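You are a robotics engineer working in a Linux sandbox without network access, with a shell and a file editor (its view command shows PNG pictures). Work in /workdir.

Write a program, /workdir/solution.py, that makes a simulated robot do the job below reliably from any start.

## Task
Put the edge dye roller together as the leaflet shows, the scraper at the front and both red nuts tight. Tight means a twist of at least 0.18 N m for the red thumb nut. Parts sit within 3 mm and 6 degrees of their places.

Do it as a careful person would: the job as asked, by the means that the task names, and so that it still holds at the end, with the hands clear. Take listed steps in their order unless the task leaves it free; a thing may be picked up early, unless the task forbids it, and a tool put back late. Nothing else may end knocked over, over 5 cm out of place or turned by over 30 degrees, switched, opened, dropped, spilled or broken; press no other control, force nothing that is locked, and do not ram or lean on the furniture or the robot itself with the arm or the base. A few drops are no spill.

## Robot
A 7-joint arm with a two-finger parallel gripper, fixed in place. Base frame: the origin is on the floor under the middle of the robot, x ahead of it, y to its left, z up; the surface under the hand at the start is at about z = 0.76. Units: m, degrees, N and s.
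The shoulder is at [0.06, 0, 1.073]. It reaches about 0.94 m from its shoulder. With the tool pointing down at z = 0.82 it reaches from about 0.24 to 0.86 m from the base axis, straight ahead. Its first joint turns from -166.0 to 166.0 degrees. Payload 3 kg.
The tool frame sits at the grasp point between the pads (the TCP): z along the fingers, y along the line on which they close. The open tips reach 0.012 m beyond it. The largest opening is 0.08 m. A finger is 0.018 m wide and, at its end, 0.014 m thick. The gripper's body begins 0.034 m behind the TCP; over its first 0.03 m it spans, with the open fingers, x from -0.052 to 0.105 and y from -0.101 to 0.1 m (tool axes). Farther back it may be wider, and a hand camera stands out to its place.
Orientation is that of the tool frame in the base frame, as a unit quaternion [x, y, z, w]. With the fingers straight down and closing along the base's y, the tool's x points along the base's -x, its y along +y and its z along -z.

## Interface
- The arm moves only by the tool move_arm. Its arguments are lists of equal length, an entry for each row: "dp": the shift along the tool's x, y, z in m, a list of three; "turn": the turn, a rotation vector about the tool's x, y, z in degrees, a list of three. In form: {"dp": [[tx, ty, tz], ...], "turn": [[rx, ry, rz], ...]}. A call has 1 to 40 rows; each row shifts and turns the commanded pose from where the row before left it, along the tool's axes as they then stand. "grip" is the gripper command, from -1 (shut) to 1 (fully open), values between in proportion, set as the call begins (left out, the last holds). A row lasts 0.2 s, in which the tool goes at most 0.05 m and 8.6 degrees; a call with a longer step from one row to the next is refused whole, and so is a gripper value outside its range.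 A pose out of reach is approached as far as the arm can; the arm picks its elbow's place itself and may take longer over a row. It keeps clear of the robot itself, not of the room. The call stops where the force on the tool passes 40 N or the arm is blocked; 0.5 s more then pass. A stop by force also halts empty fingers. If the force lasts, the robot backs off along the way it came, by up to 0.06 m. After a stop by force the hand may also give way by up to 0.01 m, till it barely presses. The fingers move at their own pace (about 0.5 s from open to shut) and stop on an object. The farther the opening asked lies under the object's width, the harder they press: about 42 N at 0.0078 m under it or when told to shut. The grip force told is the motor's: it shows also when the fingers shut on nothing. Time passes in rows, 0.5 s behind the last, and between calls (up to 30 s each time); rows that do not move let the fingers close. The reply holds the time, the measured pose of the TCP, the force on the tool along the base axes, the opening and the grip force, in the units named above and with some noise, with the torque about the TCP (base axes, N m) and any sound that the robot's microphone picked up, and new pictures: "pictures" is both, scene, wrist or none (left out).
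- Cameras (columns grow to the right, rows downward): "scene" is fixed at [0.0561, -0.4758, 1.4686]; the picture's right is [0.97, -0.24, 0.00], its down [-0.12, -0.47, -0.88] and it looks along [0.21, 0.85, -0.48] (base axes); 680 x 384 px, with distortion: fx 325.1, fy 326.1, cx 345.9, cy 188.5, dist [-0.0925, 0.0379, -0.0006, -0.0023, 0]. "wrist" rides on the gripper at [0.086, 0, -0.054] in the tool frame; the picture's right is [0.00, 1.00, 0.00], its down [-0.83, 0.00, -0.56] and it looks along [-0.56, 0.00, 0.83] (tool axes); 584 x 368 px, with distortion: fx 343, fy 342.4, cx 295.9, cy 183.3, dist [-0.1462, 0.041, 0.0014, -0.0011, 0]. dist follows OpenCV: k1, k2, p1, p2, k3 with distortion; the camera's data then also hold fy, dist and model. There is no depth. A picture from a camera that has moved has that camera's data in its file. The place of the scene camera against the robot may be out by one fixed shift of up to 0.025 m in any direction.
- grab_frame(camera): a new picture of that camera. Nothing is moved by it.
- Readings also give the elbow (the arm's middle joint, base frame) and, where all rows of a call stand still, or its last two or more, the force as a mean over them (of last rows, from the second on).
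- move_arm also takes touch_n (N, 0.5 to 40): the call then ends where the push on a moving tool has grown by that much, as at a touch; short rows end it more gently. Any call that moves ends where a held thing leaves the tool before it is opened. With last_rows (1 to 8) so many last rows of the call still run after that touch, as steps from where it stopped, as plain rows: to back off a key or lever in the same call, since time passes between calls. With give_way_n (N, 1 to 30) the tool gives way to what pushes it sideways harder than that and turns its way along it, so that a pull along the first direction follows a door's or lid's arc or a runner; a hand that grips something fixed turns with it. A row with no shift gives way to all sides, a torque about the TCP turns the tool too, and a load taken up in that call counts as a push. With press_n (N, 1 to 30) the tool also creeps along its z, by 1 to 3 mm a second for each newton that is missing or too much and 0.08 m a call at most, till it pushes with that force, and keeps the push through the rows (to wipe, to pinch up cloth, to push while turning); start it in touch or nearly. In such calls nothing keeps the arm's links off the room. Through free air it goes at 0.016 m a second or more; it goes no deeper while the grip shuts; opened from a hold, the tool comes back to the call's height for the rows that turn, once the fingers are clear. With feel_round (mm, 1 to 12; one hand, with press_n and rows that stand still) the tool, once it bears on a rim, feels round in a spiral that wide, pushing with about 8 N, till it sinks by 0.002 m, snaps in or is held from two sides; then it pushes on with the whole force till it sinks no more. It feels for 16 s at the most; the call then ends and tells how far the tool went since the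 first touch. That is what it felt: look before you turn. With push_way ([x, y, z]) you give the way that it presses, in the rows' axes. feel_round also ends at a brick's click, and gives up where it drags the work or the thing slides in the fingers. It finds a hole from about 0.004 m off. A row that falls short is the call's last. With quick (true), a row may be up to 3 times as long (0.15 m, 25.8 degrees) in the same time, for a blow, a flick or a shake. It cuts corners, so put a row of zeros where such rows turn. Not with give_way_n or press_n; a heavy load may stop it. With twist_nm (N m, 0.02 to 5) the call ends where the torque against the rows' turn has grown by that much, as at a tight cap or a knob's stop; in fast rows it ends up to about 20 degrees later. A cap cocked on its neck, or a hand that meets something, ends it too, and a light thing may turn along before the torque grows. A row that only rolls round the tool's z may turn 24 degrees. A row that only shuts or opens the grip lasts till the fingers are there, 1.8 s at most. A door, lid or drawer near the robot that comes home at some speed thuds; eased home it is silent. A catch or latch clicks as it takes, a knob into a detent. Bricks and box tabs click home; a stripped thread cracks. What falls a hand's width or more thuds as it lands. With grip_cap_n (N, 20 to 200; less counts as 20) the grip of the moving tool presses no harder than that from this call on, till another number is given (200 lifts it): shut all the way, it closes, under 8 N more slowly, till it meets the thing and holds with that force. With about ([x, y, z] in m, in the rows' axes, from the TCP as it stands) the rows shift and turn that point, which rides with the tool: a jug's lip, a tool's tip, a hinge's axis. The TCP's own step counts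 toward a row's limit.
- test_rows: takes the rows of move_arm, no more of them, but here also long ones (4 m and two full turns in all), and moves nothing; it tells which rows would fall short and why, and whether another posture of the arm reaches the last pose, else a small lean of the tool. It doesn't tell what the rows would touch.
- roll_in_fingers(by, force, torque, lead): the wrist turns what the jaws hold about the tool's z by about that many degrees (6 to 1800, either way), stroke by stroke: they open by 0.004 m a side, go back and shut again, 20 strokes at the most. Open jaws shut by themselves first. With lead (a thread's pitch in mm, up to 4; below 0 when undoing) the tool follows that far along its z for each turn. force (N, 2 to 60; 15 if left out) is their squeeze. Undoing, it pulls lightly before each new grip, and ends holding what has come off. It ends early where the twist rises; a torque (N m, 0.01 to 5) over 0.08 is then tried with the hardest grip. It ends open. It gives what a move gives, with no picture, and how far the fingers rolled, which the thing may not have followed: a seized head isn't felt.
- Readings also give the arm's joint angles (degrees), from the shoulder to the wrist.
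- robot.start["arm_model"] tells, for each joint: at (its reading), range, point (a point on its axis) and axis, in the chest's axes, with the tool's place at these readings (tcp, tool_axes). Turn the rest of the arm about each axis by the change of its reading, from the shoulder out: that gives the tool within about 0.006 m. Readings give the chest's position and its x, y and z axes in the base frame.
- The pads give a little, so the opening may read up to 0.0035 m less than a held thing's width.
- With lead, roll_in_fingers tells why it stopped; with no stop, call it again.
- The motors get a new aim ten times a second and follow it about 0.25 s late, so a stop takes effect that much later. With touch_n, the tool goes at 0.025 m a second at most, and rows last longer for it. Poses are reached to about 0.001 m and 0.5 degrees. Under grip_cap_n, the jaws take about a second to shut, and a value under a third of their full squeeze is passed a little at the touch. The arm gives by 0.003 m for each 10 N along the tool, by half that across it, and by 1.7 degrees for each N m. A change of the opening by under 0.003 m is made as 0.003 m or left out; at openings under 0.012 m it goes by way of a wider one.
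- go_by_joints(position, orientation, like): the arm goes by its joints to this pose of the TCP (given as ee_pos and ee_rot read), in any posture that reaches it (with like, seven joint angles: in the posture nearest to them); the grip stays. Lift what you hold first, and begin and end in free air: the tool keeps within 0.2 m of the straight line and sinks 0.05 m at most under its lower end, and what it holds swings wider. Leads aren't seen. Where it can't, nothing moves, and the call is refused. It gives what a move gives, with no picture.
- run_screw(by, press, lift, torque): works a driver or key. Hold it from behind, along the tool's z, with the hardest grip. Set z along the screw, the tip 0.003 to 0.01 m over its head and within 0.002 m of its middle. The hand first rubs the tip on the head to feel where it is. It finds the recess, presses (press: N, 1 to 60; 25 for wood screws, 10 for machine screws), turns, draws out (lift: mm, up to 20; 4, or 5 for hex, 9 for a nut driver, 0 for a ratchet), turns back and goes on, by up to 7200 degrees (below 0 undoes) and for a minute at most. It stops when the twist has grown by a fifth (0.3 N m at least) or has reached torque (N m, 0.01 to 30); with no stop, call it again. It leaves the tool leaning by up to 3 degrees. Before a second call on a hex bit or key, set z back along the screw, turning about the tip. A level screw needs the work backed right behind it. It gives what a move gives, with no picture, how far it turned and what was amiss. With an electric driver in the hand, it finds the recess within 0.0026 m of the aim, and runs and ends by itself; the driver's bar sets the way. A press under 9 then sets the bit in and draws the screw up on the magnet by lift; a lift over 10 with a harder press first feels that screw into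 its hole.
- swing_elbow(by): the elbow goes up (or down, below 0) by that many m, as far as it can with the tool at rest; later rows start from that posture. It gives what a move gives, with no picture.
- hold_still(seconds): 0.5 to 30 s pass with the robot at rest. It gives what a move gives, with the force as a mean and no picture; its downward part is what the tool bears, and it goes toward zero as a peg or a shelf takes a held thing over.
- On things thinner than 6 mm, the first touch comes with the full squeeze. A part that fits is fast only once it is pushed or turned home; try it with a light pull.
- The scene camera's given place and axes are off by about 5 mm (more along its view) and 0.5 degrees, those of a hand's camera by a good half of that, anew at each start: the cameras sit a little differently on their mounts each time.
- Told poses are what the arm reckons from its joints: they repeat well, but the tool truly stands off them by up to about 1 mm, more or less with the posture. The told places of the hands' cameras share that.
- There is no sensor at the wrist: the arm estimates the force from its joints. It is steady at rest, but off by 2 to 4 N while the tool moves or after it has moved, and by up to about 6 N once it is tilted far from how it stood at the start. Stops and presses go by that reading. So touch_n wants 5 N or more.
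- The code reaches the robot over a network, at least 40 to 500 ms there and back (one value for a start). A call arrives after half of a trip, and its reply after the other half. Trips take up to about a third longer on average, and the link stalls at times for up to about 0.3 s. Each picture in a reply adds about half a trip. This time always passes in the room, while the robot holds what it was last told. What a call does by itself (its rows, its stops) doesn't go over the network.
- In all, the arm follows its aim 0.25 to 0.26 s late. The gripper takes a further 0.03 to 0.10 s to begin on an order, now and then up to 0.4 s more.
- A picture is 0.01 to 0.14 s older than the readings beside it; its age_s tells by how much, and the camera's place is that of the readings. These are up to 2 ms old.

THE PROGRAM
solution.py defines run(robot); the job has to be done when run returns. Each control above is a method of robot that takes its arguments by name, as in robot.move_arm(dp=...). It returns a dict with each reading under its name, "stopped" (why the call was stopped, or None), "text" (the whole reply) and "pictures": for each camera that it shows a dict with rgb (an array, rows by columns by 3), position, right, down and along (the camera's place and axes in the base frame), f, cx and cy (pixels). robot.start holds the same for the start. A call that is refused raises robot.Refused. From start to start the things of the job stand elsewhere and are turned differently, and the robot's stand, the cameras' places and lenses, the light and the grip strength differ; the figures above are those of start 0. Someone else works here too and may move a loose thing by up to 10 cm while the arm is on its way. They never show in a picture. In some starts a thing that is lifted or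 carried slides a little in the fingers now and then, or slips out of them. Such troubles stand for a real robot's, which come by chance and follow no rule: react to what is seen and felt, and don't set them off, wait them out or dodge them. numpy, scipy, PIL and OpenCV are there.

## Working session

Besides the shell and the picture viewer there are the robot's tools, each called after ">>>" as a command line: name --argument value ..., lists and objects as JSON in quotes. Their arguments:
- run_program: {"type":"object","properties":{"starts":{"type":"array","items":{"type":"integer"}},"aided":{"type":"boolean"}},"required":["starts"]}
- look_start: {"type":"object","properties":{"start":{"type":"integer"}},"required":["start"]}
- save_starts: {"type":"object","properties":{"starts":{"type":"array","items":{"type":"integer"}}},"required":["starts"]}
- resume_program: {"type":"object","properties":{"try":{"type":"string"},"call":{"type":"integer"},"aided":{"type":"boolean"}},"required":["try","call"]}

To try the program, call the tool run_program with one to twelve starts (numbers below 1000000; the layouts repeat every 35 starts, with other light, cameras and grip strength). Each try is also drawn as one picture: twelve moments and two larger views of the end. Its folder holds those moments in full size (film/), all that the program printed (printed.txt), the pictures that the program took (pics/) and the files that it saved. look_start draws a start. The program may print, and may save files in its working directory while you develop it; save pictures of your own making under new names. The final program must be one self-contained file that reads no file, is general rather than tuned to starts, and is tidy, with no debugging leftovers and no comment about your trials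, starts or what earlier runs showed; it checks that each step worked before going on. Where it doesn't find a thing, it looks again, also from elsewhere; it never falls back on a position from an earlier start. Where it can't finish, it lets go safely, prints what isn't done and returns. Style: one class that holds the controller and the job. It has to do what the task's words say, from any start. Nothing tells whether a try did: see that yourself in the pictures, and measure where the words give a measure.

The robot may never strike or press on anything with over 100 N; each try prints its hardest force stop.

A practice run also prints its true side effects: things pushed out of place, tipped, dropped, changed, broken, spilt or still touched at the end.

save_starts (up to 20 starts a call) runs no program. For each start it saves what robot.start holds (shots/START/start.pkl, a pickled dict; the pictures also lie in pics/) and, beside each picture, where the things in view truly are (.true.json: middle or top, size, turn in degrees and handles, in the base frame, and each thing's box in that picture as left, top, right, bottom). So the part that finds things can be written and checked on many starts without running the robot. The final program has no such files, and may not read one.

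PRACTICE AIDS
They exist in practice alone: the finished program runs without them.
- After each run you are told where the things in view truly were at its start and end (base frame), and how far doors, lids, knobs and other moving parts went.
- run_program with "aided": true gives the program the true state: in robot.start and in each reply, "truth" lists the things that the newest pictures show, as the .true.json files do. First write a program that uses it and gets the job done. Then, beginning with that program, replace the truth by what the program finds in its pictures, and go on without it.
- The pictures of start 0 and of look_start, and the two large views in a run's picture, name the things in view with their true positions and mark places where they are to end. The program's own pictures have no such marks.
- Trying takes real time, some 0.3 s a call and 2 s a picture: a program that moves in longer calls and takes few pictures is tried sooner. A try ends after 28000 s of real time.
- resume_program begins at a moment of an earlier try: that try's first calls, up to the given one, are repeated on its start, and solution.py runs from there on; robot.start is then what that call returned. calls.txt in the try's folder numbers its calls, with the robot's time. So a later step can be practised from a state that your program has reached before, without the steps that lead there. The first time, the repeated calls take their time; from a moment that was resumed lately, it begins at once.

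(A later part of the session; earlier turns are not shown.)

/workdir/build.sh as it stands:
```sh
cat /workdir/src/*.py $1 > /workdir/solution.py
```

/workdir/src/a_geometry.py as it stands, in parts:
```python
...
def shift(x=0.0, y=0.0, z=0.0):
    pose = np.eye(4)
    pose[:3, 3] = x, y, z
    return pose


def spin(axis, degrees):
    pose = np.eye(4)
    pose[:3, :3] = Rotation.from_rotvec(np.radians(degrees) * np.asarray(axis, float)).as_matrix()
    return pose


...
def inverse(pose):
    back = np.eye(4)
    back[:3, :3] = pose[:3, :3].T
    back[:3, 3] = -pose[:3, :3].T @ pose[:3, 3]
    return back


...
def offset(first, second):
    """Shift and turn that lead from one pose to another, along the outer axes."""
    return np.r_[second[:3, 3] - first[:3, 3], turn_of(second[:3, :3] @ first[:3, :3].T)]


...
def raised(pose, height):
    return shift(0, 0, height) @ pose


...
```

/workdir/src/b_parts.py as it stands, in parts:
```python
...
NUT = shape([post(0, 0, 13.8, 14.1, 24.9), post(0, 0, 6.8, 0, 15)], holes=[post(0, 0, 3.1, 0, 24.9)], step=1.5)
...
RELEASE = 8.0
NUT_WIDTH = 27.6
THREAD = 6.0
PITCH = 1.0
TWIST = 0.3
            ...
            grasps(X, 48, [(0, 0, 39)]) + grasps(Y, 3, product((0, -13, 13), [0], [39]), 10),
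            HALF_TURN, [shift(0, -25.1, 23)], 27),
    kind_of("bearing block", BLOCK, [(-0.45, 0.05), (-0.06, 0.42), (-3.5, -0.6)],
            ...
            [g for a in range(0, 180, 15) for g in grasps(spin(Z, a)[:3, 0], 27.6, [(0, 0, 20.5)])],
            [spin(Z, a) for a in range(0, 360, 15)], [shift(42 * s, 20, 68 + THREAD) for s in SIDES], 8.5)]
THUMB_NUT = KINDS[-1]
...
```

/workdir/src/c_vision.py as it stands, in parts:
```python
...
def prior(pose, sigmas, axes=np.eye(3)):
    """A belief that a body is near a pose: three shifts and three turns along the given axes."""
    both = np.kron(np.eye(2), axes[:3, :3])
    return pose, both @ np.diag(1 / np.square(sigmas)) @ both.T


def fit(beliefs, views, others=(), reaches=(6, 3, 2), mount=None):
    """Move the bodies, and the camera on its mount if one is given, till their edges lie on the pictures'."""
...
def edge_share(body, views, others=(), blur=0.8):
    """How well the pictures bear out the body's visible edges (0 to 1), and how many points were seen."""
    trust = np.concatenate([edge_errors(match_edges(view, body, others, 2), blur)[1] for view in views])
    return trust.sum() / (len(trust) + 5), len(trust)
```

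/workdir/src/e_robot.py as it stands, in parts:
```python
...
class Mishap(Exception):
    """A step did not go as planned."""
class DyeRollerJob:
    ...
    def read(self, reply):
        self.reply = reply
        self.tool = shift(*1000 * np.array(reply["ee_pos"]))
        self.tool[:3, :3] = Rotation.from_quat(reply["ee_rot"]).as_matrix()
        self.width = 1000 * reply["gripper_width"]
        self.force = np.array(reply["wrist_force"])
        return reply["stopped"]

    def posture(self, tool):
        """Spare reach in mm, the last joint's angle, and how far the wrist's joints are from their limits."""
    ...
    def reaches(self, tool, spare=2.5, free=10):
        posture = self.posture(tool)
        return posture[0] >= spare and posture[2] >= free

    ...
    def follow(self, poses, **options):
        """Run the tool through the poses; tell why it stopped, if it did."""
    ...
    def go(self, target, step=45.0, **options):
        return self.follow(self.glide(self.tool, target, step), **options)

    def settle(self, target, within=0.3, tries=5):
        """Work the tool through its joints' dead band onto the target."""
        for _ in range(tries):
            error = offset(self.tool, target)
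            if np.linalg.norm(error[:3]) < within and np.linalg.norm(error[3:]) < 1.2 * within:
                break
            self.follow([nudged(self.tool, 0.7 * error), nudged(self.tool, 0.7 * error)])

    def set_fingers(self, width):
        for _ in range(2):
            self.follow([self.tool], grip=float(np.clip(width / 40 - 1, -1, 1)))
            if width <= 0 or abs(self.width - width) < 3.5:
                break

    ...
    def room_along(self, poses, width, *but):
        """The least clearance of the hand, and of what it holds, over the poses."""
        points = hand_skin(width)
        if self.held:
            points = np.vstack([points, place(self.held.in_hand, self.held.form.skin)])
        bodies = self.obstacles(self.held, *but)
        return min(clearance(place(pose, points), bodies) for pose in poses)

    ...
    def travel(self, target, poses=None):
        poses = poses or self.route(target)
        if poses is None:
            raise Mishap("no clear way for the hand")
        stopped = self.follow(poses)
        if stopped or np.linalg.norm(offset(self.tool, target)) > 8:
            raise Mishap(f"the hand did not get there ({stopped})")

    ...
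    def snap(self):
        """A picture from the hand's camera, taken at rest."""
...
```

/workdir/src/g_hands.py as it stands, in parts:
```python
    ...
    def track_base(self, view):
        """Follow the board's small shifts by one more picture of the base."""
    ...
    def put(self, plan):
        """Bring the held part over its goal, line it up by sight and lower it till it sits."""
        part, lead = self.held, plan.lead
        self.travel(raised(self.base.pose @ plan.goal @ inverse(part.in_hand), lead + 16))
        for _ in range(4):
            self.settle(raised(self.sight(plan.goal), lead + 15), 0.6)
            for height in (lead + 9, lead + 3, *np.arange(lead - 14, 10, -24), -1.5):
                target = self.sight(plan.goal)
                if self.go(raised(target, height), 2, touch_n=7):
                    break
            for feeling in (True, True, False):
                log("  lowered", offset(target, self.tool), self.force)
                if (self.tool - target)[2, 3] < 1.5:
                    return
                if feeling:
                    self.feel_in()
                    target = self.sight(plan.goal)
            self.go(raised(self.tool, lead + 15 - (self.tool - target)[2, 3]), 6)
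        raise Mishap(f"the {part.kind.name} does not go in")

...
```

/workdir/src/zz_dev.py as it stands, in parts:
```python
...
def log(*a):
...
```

```bash
cd /workdir && cut -c1-170 runs/018_start0/log.txt | grep -v "  base" | sed -n 9,400p
```

```text
[c18 p9]    thumb nut [265.01 -79.04  -1.21   0.66   0.27  -1.14] 0.74
[c22 p11] inspect dye tank [0.72 0.64] [-0.12  0.06 -0.26 -0.12  0.64  0.19]
[c22 p11] plan dye tank 9.78 [9.   4.59] 74 [   0.     -0.42   29.97 -123.13  123.13    8.61]
[c25 p12] refit dye tank 0.7 [-0.09  0.21 -0.41 -0.08 -0.02 -0.04]
[c30 p12] gripped 55.2 42.1 [ 1.3 -0.1 -0.4]
[c33 p13] sight dye tank [0.63 0.63] [ 0.64  0.22 -0.15  0.08  0.32  0.03]
[c33 p13]   off [-0.09  0.58 21.29 -0.33  0.02  0.23]
[c38 p14] sight dye tank [0.62 0.62] [-0.04 -0.04 -0.04  0.04 -0.06  0.03]
[c38 p14]   off [ 0.24 -0.21 20.21  0.16 -0.17 -0.27]
[c40 p15] sight dye tank [0.63 0.63] [-0.02  0.02  0.04 -0.02  0.06 -0.  ]
[c40 p15]   off [-0.49 -0.31 14.06  0.13 -0.11  0.26]
[c42 p16] sight dye tank [0.64 0.64] [-0.01  0.05  0.05 -0.04  0.06 -0.03]
[c42 p16]   off [-0.11 -0.11  8.57 -0.4   0.08  0.35]
[c43 p16]    stopped: stopped in row 6: the force on the tool changed by as much as was asked; the commanded pose now lies on the ro [ 1.8 -0.8  0.2]
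[c43 p16]   lowered [-0.17 -0.31  0.18  0.04  0.03 -0.25] [ 1.8 -0.8  0.2]
[c46 p17] sits dye tank 0.71 [-0.09 -0.21  0.56  0.07  0.11 -0.16]
[c50 p19] inspect scraper [0.63 0.63] [-0.37  0.81  1.29  1.52 -0.09  0.42]
[c50 p19] plan scraper 8.93 [8.49 2.37] 66 [   0.      0.     42.    127.28 -127.28    0.  ]
[c53 p20] refit scraper 0.62 [ 0.73 -0.55 -1.34 -0.17 -0.52  0.4 ]
[c59 p20] gripped 47.0 41.5 [1.9 1.9 0.9]
[c62 p21] sight scraper [0.73 0.73] [ 1.02 -0.85 -0.5   0.62  1.47  0.36]
[c62 p21]   off [ 0.46 -0.94 44.62 -1.28  0.44 -0.6 ]
[c65 p22] sight scraper [0.73 0.73] [ 0.12  0.07 -0.14  0.08 -0.16  0.06]
[c65 p22]   off [-0.51 -0.01 42.07  0.01 -0.06 -0.29]
[c67 p23] sight scraper [0.73 0.73] [-0.   -0.01 -0.    0.07  0.01  0.15]
[c67 p23]   off [ 0.53 -0.19 35.87 -0.04 -0.12  0.11]
[c69 p24] sight scraper [0.73 0.74] [ 0.03 -0.02 -0.07  0.15 -0.14  0.17]
[c69 p24]   off [-0.11 -0.13 30.21 -0.05 -0.31 -0.06]
[c71 p25] sight scraper [0.66 0.67] [-0.25 -0.01  0.03 -0.03 -0.32 -0.02]
[c71 p25]   off [-0.6   0.43 13.22  0.35 -0.05 -0.01]
[c72 p25]    stopped: stopped in row 8: the force on the tool changed by as much as was asked; the commanded pose now lies on the ro [ 1.4 -1.1  1.4]
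[c72 p25]   lowered [ 0.37 -0.12  1.71 -0.16 -0.02 -0.01] [ 1.4 -1.1  1.4]
[c74 p26] sight scraper [0.7  0.67] [-0.16  0.   -0.84 -0.05 -1.33  0.03]
[c74 p26]   off [ 0.31 -1.54  2.04  1.34 -1.12  0.61]
[c74 p26]   lowered [-0.47 -2.47  2.05  1.34 -1.12  0.61] [1.9 1.7 6.9]
[c76 p27] sight scraper [0.64 0.69] [ 2.78  0.52  6.33 -0.77 27.8   0.39]
[c76 p27]   off [ -4.1   -4.29  -4.04 -19.39  19.06   1.98]
[c76 p27]   lowered [ 11.24  10.92  -0.26 -19.39  19.06   1.98] [ 4.  -0.3  6.6]
[c79 p28] sits scraper 0.66 [ 0.68  0.46  1.22  0.12 -0.42  0.35]
[c83 p30] inspect bearing block [0.66 0.66] [   0.13    0.22    0.48   -0.6     0.47 -179.84]
[c83 p30] plan bearing block 6.18 [9.1 4. ] 32 [  0.   -18.    46.   127.28 127.28   0.  ]
[c86 p31] refit bearing block 0.64 [-0.19  0.15 -0.72  0.11 -0.01 -0.09]
[c92 p31] gripped 13.2 41.7 [ 2.7 -1.  -1.2]
[c95 p32] sight bearing block [0.73 0.73] [-0.38  0.89 -0.46 -0.71 -0.02  0.47]
[c95 p32]   off [ 0.37  2.05 78.03  0.26  0.21  0.06]
[c99 p33] sight bearing block [0.71 0.71] [-0.03 -0.    0.   -0.05 -0.03 -0.12]
[c99 p33]   off [-0.14  0.19 76.73 -0.16  0.32  0.18]
[c101 p34] sight bearing block [0.71 0.71] [ 0.01  0.01  0.01  0.01  0.02 -0.05]
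[c101 p34]   off [ 0.08 -0.2  71.66  0.22 -0.3  -0.27]
[c103 p35] sight bearing block [0.68 0.68] [-0.03 -0.   -0.   -0.01 -0.02 -0.05]
[c103 p35]   off [-0.03 -0.12 64.19  0.01  0.03  0.24]
[c105 p36] sight bearing block [0.69 0.68] [ 0.07 -0.12 -0.04  0.15  0.05 -0.01]
[c105 p36]   off [-0.41 -0.3  48.65 -0.11 -0.04 -0.2 ]
[c107 p37] sight bearing block [0.67 0.67] [ 0.19 -0.19 -0.12  0.23  0.09 -0.07]
[c107 p37]   off [-0.27 -0.65 23.82 -0.32 -0.16  0.36]
[c108 p37]   lowered [-0.07 -0.82  0.68  0.27  0.21 -0.11] [1.4 1.  1.9]
[c111 p38] sits bearing block 0.66 [-0.21 -0.71  1.04 -0.12 -0.21 -0.16]
[c115 p40] inspect bearing block [0.74 0.74] [  -0.54    0.37    0.8     0.1    -0.22 -179.48]
[c115 p40] plan bearing block 6.3 [9.1 4. ] 32 [   0.     18.     46.    127.28 -127.28    0.  ]
[c118 p41] refit bearing block 0.78 [ 0.37 -0.42 -0.51 -0.07 -0.11 -0.  ]
[c125 p41] gripped 13.0 42.2 [ 1.7  0.  -1.3]
[c128 p42] sight bearing block [0.72 0.72] [-1.15 -0.59 -0.14  0.95 -0.27  0.13]
[c128 p42]   off [-0.2  -1.11 78.28 -0.37 -0.86 -1.07]
[c134 p43] sight bearing block [0.72 0.73] [-0.02 -0.02 -0.01 -0.01 -0.04  0.02]
[c134 p43]   off [-0.32 -0.26 76.72 -0.17 -0.43 -0.5 ]
[c136 p44] sight bearing block [0.73 0.73] [-0.01  0.03  0.03 -0.02 -0.01 -0.03]
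[c136 p44]   off [ 0.6  -0.23 71.05 -0.    0.01 -0.01]
[c138 p45] sight bearing block [0.73 0.73] [ 0.03  0.01 -0.03 -0.01  0.03 -0.02]
[c138 p45]   off [-0.28  0.28 65.33  0.    0.04 -0.01]
[c139 p45]    stopped: stopped in row 5: the force on the tool changed by as much as was asked; the commanded pose now lies on the ro [ 1.3 -0.2  1.3]
[c139 p45]   lowered [-0.04  0.58 61.72  0.    0.04 -0.01] [ 1.3 -0.2  1.3]
[c140 p45]    stopped: stopped in row 2: it sank and bears again, or is held from two sides; the commanded pose is now the measured o [0.5 0.5 0.8]
[c141 p46] sight bearing block [0.61 0.61] [ 0.16  0.16 -0.29 -0.18 -0.09 -0.05]
[c141 p46]   off [-0.96 -2.   -0.4   0.14 -0.27 -0.18]
[c141 p46]   lowered [-1.14 -2.14 -0.32  0.14 -0.27 -0.18] [0.6 0.6 0.4]
[c144 p47] sits bearing block 0.66 [-0.38 -0.24  0.68  0.19 -0.13  0.32]
[c148 p49] inspect roller [0.62 0.63] [ -0.55  -0.2    0.74  -0.17   0.16 179.85]
[c148 p49] plan roller 7.27 [2.76 8.98] 34 [  0.     0.    19.5  127.28 127.28   0.  ]
[c151 p50] refit roller 0.57 [ 0.19  0.11 -0.44  0.04  0.04 -0.04]
[c153 p50] gripped 15.8 41.7 [ 1.7 -0.6  0.2]
[c156 p51] sight roller [0.63 0.63] [ 0.45 -0.1  -0.63 -0.11 -0.   -0.16]
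[c156 p51]   off [-0.35 -0.37 28.54  0.08  0.02  0.36]
[c158 p52] sight roller [0.63 0.63] [ 0.02 -0.01 -0.    0.02  0.   -0.01]
[c158 p52]   off [-0.13 -0.01 26.49  0.06  0.01  0.38]
[c160 p53] sight roller [0.63 0.63] [ 0.03  0.01 -0.02 -0.03 -0.   -0.02]
[c160 p53]   off [-0.07  0.08 20.26  0.08  0.03 -0.08]
[c162 p54] sight roller [0.65 0.65] [-0.07 -0.01  0.04  0.05 -0.   -0.04]
[c162 p54]   off [ 0.12  0.15 13.98  0.03  0.   -0.09]
[c163 p54]    stopped: stopped in row 8: the force on the tool changed by as much as was asked; the commanded pose now lies on the ro [ 0.6 -0.8 -2.2]
[c163 p54]   lowered [ 0.12  0.24  0.38 -0.01  0.11  0.06] [ 0.6 -0.8 -2.2]
[c166 p55] sits roller 0.63 [0.27 0.34 0.27 0.07 0.07 0.03]
[c170 p57] inspect fence plate [0.75 0.56] [-0.08 -0.21  0.35  0.26 -0.4   0.09]
[c170 p57] plan fence plate 12.46 [3.17 9.53] 67 [ 17.9   0.   15.  180.    0.    0. ]
[c173 p58] refit fence plate 0.52 [-0.71  0.19 -0.67  0.01  0.08 -0.1 ]
[c180 p58] gripped 59.6 42.2 [ 1.5  1.4 -0.2]
[c183 p59] sight fence plate [0.67 0.54] [-0.49  0.59 -0.85  0.19 -0.36  0.12]
[c183 p59]   off [ 1.16  1.96 34.71  0.49  0.27 -0.23]
[c188 p60] sight fence plate [0.67 0.67] [ 0.   -0.02  0.01  0.01  0.04 -0.05]
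[c188 p60]   off [ 0.22  0.13 33.29 -0.06  0.3   0.32]
[c190 p61] sight fence plate [0.67 0.67] [ 0.19 -0.12 -0.12 -0.   -0.11  0.13]
[c190 p61]   off [ 0.29  0.22 26.81 -0.14 -0.11 -0.35]
[c192 p62] sight fence plate [0.68 0.69] [ 0.02 -0.01 -0.01 -0.01 -0.01 -0.  ]
[c192 p62]   off [ 0.28 -0.06 21.42  0.36 -0.2   0.14]
[c193 p62]   lowered [ 0.66  0.28  0.68  0.17  0.25 -0.18] [-0.5 -0.7  0.8]
[c196 p63] sits fence plate 0.63 [ 0.56  0.16  0.19 -0.19  0.37  0.22]
[c200 p65] inspect thumb nut [0.75 0.75] [-0.9  -0.43  1.25 -1.01  0.68 -2.01]
[c200 p65] plan thumb nut 2.82 [ 9.07 15.56] 45.6 [  0.    0.   23.5   0.  180.    0. ]
[c203 p66] refit thumb nut 0.7 [ 0.4  -0.23 -0.22  0.5   0.06 -0.03]
[c208 p66] gripped 26.6 42.1 [ 1.7 -0.4  0.7]
[c211 p67] sight thumb nut [0.6  0.61] [-0.54  0.09 -0.34 -0.14 -0.01 -0.  ]
[c211 p67]   off [-2.02  1.23 24.56  0.42 -0.17  0.39]
[c215 p68] sight thumb nut [0.6 0.6] [ 0.04 -0.   -0.03 -0.01  0.03 -0.  ]
[c215 p68]   off [-0.   -0.2  23.38 -0.04 -0.02 -0.11]
[c217 p69] sight thumb nut [0.6  0.61] [ 0.01 -0.01 -0.01  0.05 -0.08  0.  ]
[c217 p69]   off [ 0.17  0.8  17.83 -0.14 -0.06 -0.13]
[c219 p70] sight thumb nut [0.59 0.6 ] [ 0.09 -0.02 -0.03  0.06  0.12  0.  ]
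[c219 p70]   off [-0.16 -0.04 11.08  0.32  0.    0.4 ]
[c220 p70]    stopped: stopped in row 7: the force on the tool changed by as much as was asked; the commanded pose now lies on the ro [ 0.9 -0.1 -0.8]
[c220 p70]   lowered [-0.86  0.53  0.27 -0.12  0.12 -0.07] [ 0.9 -0.1 -0.8]
[c223 p71] sits thumb nut 0.66 [-0.62  0.45  0.31  0.25  0.4  -0.  ]
[c223 p71] stroke 0 26
[c228 p73]   nut 0.54 [ 0.38 -0.19  0.45 -0.14  0.08 -0.  ]
[c233 p73] stroke 0 150.36 150.36 26.6 [ 1.7  1.6 -2. ] [ 3.3 -1.3 -1.4] -0.06 0.02
[c236 p74]   nut 0.57 [ 0.32 -0.14 -0.05 -0.15  0.02 -0.  ]
[c241 p74] stroke 1 150.28 300.64 26.4 [ 2.5  1.  -1.9] [-0.7 -3.8  0.9] -0.09 -0.06
[c244 p75]   nut 0.57 [ 0.17 -0.44 -0.11 -0.09  0.02 -0.  ]
[c249 p75] stroke 2 150.03 450.67 26.4 [ 1.3 -0.5 -0.5] [ 1.8 -2.4  0.6] -0.05 -0.01
[c252 p76]   nut 0.55 [ 0.2  -0.27 -0.7  -0.12  0.01 -0.  ]
[c257 p76] stroke 3 150.02 600.69 26.4 [-0.4  0.4 -0.4] [ 1.9 -2.3  3.1] -0.12 -0.04
[c260 p77]   nut 0.56 [ 0.15 -0.28 -1.15 -0.12 -0.02  0.  ]
[c264 p77] stroke 4 149.96 750.65 26.4 [0.6 0.3 0.2] [-2.4 -4.5  0.7] -0.07 -0.05
[c267 p78]   nut 0.57 [ 0.05 -0.33 -1.44 -0.11  0.08  0.  ]
[c271 p78] stroke 5 149.62 900.27 26.4 [ 2.  -0.4 -0.3] [ 1.2 -4.6 -0.5] 0.0 -0.11
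[c274 p79]   nut 0.59 [ 0.46 -0.13 -2.08 -0.17  0.04 -0.  ]
[c278 p79] stroke 6 150.71 1050.98 26.4 [ 3.3  0.7 -0.5] [ 2.4 -1.4 -0.4] -0.05 -0.17
[c281 p80]   nut 0.6 [ 0.36 -0.38 -2.22 -0.14  0.04 -0.  ]
[c286 p80] stroke 7 150.69 1201.67 26.4 [2.4 0.  0. ] [ 3.2 -2.5 -1.7] -0.04 -0.17
[c289 p81]   nut 0.59 [ 0.2  -0.32 -2.67 -0.17  0.03  0.  ]
[c294 p81] stroke 8 150.43 1352.09 26.4 [ 1.6 -1.3 -0.2] [ 0.8 -4.6 -2. ] -0.19 -0.08
[c297 p82]   nut 0.6 [ 0.95  0.21 -3.49 -0.17  0.02 -0.  ]
[c302 p82] stroke 9 149.84 1501.93 26.4 [4.3 2.2 0.6] [3.7 0.1 0.5] -0.12 -0.09
[c305 p83]   nut 0.47 [ 0.12 -0.63 -2.97  0.    0.03  0.  ]
[c310 p83] stroke 10 150.27 1652.2 26.4 [ 0.2 -0.6 -0.4] [-3.5 -1.1 -1. ] -0.09 -0.03
[c313 p84]   nut 0.17 [ 0.33 -0.61 -0.82  0.02  0.05 -0.  ]
[c318 p84] stroke 11 150.03 1802.24 26.4 [ 1.6 -0.2  0.6] [-0.8 -2.3  0.3] -0.26 -0.22
[c321 p85]   nut 0.15 [ 0.3  -0.61  1.38  0.05 -0.    0.  ]
[c326 p85] stroke 12 150.21 1952.45 26.4 [ 1.5  0.6 -0.7] [-2.  -4.1  0.3] -0.12 -0.17
[c329 p86]   nut 0.14 [ 0.5  -0.4   0.74  0.01  0.02  0.  ]
[c334 p86] stroke 13 150.2 2102.64 26.4 [ 0.  -1.8 -0.4] [-1.2 -3.5  0.1] -0.06 -0.06
[c337 p87]   nut 0.13 [-0.07 -0.05  0.41  0.   -0.02  0.  ]
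[c339 p87]    stopped: stopped in row 16: the torque grew by the amount asked; the commanded pose is now the measured one [ 2.9  2.2 -1.2]
[c339 p87] stroke 14 82.54 2185.18 26.4 [-0.2  0.5 -0.6] [ 2.9  2.2 -1.2] -0.11 -0.13
[c342 p88]   nut 0.13 [ 0.39  0.05  0.29 -0.02  0.04 -0.  ]
[c347 p88]    stopped: stopped in row 3: the torque grew by the amount asked; the commanded pose is now the measured one [ 0.4 -0.4 -1. ]
[c347 p88] stroke 15 13.46 2198.65 26.6 [-0.4  1.1 -0.5] [ 0.4 -0.4 -1. ] -0.03 -0.12
[c354 p90] inspect thumb nut [0.75 0.75] [ -0.75   0.06   1.19   0.4   -0.12 177.06]
[c354 p90] plan thumb nut 5.31 [ 3.97 11.22] 45.6 [  0.    0.   23.5 180.   -0.    0. ]
[c357 p91] refit thumb nut 0.69 [ 0.02  0.01 -0.34  0.32  0.03 -0.01]
[c362 p91] gripped 27.2 42.2 [ 1.2 -0.4 -0.2]
[c365 p92] sight thumb nut [0.62 0.63] [-0.99 -0.12 -0.53  0.15  0.03 -0.  ]
[c365 p92]   off [ 1.27  1.28 25.76  0.39  0.21  0.23]
[c369 p93] sight thumb nut [0.62 0.62] [-0.    0.    0.01  0.02  0.09 -0.  ]
[c369 p93]   off [ 0.56  0.02 23.6   0.08  0.01  0.21]
[c371 p94] sight thumb nut [0.62 0.62] [ 0.    0.   -0.01 -0.03 -0.07  0.  ]
[c371 p94]   off [-0.07 -0.26 17.24  0.07 -0.06 -0.25]
[c373 p95] sight thumb nut [0.63 0.63] [ 0.03  0.   -0.02  0.02 -0.   -0.  ]
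[c373 p95]   off [-0.08  0.07 11.08  0.06 -0.06 -0.27]
[c374 p95]    stopped: stopped in row 7: the force on the tool changed by as much as was asked; the commanded pose now lies on the ro [ 1.   0.4 -0.2]
[c374 p95]   lowered [-0.   -0.65  0.18  0.1   0.05  0.35] [ 1.   0.4 -0.2]
[c377 p96] sits thumb nut 0.69 [ 0.07 -0.13 -0.1   0.39  0.29  0.  ]
[c377 p96] stroke 0 26
[c382 p98]   nut 0.55 [ 0.48 -0.8   0.92 -0.04  0.03 -0.  ]
[c387 p98] stroke 0 149.64 149.64 27.2 [ 2.3 -1.5 -1.7] [ 2.3 -6.4 -0.7] -0.01 -0.08
[c390 p99]   nut 0.56 [ 0.49 -0.64  0.39 -0.12  0.03 -0.  ]
[c394 p99] stroke 1 149.89 299.53 27.2 [ 3.2 -0.5 -1.3] [ 3.9 -4.7 -0.3] -0.02 -0.11
[c397 p100]   nut 0.57 [ 0.48 -0.71  0.   -0.13  0.04 -0.  ]
[c402 p100] stroke 2 150.21 449.74 27.2 [ 2.1  0.1 -1. ] [ 4.4 -4.8 -0.6] 0.01 0.08
[c405 p101]   nut 0.59 [ 0.48 -0.77 -0.38 -0.12  0.04 -0.  ]
[c410 p101] stroke 3 150.14 599.88 27.2 [ 3.8  0.6 -0.4] [ 2.7 -5.7  0.2] -0.17 -0.1
[c413 p102]   nut 0.58 [ 0.53 -0.66 -0.85 -0.09  0.02 -0.  ]
[c418 p102] stroke 4 150.87 750.75 27.2 [ 3.6 -0.2 -0.1] [ 1.2 -6.5  0.8] -0.04 -0.04
[c421 p103]   nut 0.58 [ 0.48 -0.77 -1.17 -0.06  0.06 -0.  ]
[c426 p103] stroke 5 149.82 900.58 27.0 [ 1.4 -0.7 -0.1] [ 0.6 -7.7 -1.1] -0.02 0.03
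[c429 p104]   nut 0.6 [ 0.51 -0.7  -1.64 -0.1   0.02 -0.  ]
[c434 p104] stroke 6 150.46 1051.04 27.0 [ 3.9 -0.3 -1.8] [ 3.5 -6.3  0.8] -0.1 -0.07
[c437 p105]   nut 0.6 [ 0.5  -0.8  -2.07 -0.14 -0.05 -0.  ]
[c442 p105] stroke 7 149.9 1200.94 27.0 [-0.7 -1.7  1.1] [ 1.8 -5.  -0.5] 0.0 0.04
[c445 p106]   nut 0.61 [ 0.48 -0.77 -2.43 -0.17  0.02  0.  ]
[c450 p106] stroke 8 150.46 1351.4 27.0 [ 2.  -0.3 -0.6] [ 3.8 -5.1  0.3] -0.06 -0.02
[c453 p107]   nut 0.63 [ 0.45 -0.7  -2.89 -0.13  0.    0.  ]
[c458 p107] stroke 9 150.47 1501.87 26.8 [ 1.3 -0.5  0.2] [ 2.2 -6.5  0.2] -0.06 -0.04
[c461 p108]   nut 0.62 [ 0.48 -0.71 -3.34 -0.14  0.02  0.  ]
[c466 p108] stroke 10 150.05 1651.91 26.8 [1.9 0.7 0.9] [ 4.7 -4.7 -1.3] -0.08 -0.01
[c469 p109]   nut 0.17 [ 0.73 -0.41  1.65  0.01  0.01 -0.  ]
[c474 p109] stroke 11 150.05 1801.96 26.8 [ 3.7 -0.3 -1.3] [ 1.1 -7.6  1.8] 0.01 -0.01
[c477 p110]   nut 0.17 [ 0.47 -0.8   1.49  0.04 -0.04  0.  ]
[c482 p110] stroke 12 149.89 1951.85 26.6 [3.  1.2 0. ] [ 2.5 -7.3 -1.3] 0.03 -0.03
[c485 p111]   nut 0.17 [ 0.43 -0.22  1.94 -0.05  0.04  0.  ]
[c490 p111] stroke 13 149.5 2101.35 26.6 [ 3.7 -1.   1.2] [ 2.8 -4.1  0. ] -0.02 0.1
[c493 p112]   nut 0.15 [ 0.51 -0.5   1.72 -0.03  0.09  0.  ]
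[c498 p112]    stopped: stopped in row 12: the torque grew by the amount asked; the commanded pose is now the measured one [ 1.4 -2.6  0.7]
[c498 p112] stroke 14 66.94 2168.29 26.4 [ 3.5 -0.8 -1.1] [ 1.4 -2.6  0.7] -0.04 -0.17
[c501 p113]   nut 0.18 [ 0.32  0.02  1.2  -0.06  0.02  0.  ]
[c506 p113]    stopped: stopped in row 3: the torque grew by the amount asked; the commanded pose is now the measured one [ 2.8  0.5 -0.7]
[c506 p113] stroke 15 3.83 2172.12 26.4 [ 2.6 -1.6 -0.3] [ 2.8  0.5 -0.7] 0.02 -0.07
```

View /workdir/runs/018_start0/film.png

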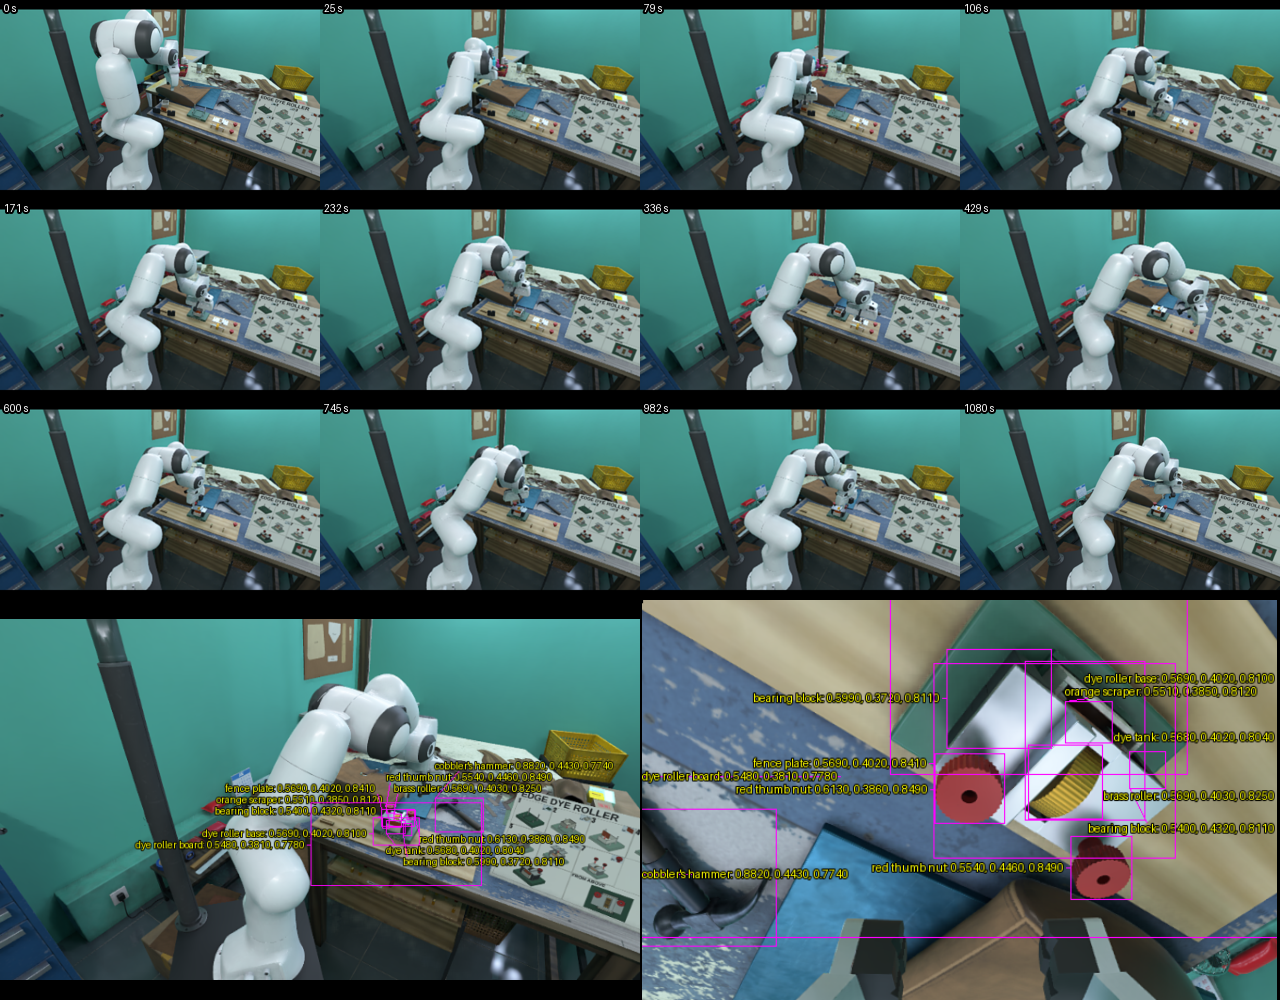

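```bash
cd /workdir && sed -i 's/HALF_TURN, \[shift(0, -25.1, 23)\], 27)/HALF_TURN, [shift(0, -25.1, 24.3)], 26)/' src/b_parts.py && cat > src/h_nuts.py <<'EOF'

    # ------------------------------------------------------------ tightening

    def nut_stroke(self, nut):
        """Where a long tightening stroke begins, with as little lean as will reach, and how many degrees it spans."""
        axis = self.base.pose @ shift(*nut.seat[:2, 3])
        for lean in (0, 4, -4, 8, -8, 14, -14, 22, -22, 30, -30):
            holds = [spin(Z, -angle) @ shift(0, 0, 95 + abs(lean) / 8) @ spin(Y, 180 + lean) for angle in range(0, 360, 6)]
            good = 2 * [self.reaches(axis @ hold, free=15) and self.reaches(raised(axis @ hold, 25))
                        and self.room_along([axis @ hold], NUT_OPENING, nut) > 1.5 for hold in holds]
            for count in (31, 25, 20, 15, 10):
                starts = [hold for k, hold in enumerate(holds) if all(good[k:k + count])]
                if starts:
                    log("stroke", lean, count)
                    return min(starts, key=lambda hold: abs(self.posture(axis @ hold)[1] + 3 * count + 45)), 6 * (count - 1)
        raise Mishap("a nut is out of reach")

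    def nut_gap(self, nut):
        """Look at a nut on its stud: the stud's axis, and how far the nut still has to go."""
        view = self.snap()
        self.track_base(view)
        others = [self.base] + [other for other in self.parts if other is not nut]
        trials = []
        for step in (0, -2, 2):
            body = Record(form=NUT, pose=raised(nut.pose, step))
            fit([(body, prior(body.pose, (0.7, 0.7, 2, 0.3, 0.3, 0.3)))], [view], others, (6, 4, 2))
            trials.append((edge_share(body, [view], others)[0], body.pose))
        share, pose = max(trials, key=lambda trial: trial[0])
        x, y, z = (inverse(self.base.pose) @ pose)[:3, 3]
        log("  nut", share, np.array([x, y, z - PLATE_TOP]))
        if share < 0.3:
            raise Mishap("a nut is not on its stud")
        nut.seat = shift(*nut.seat[:2, 3], z)
        return self.base.pose @ shift(x, y), z - PLATE_TOP

    def tighten(self, nut):
        """Turn a nut stroke by stroke till it is down and withstands the twist in a fresh grip."""
        hold, span = self.nut_stroke(nut)
        self.set_fingers(NUT_OPENING)
        self.travel(raised(self.base.pose @ shift(*nut.seat[:2, 3]) @ hold, 25))
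        if self.go(raised(self.nut_gap(nut)[0] @ hold, 0), 4, touch_n=8):
            raise Mishap("the fingers met something at a nut")
        stops = 0
        for _ in range(4000 // span):
            axis, gap = self.nut_gap(nut)
            self.settle(axis @ hold, 0.4, 3)
            self.set_fingers(0)
            start, step = self.tool, 8 if gap > 1.3 else 3
            f0, t0 = self.force, self.reply["torque"][2]
            stopped = self.follow([axis @ shift(0, 0, -PITCH * angle / 360) @ spin(Z, -angle) @ hold
                                   for angle in np.arange(step, span, step)], twist_nm=TWIST)
            turned = -offset(start, self.tool)[5] % 360
            log("stroke", turned, self.width, f0, self.force, t0, self.reply["torque"][2])
            stops = stops + 1 if stopped else 0
            self.set_fingers(NUT_OPENING)
            if stops > 1 and gap < 1.3 and turned < 20:
                self.go(raised(self.tool, 25), 8)
                return
            self.go(axis @ hold)
        raise Mishap("a nut does not come tight")
EOF
python - <<'EOF'
p='/workdir/src/b_parts.py'; s=open(p).read()
s=s.replace('NUT_WIDTH = 27.6\n','NUT_OPENING = 37.6\nPLATE_TOP = 68.0\n').replace('20, 68 + THREAD)','20, PLATE_TOP + THREAD)')
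open(p,'w').write(s)
p='/workdir/src/g_hands.py'; s=open(p).read()
s=s.replace('if (self.tool - target)[2, 3] < 1.5:','if (self.tool - target)[2, 3] < 2:')
open(p,'w').write(s)
EOF
sh build.sh && python -c "import solution"
```

```text
(no output)
```

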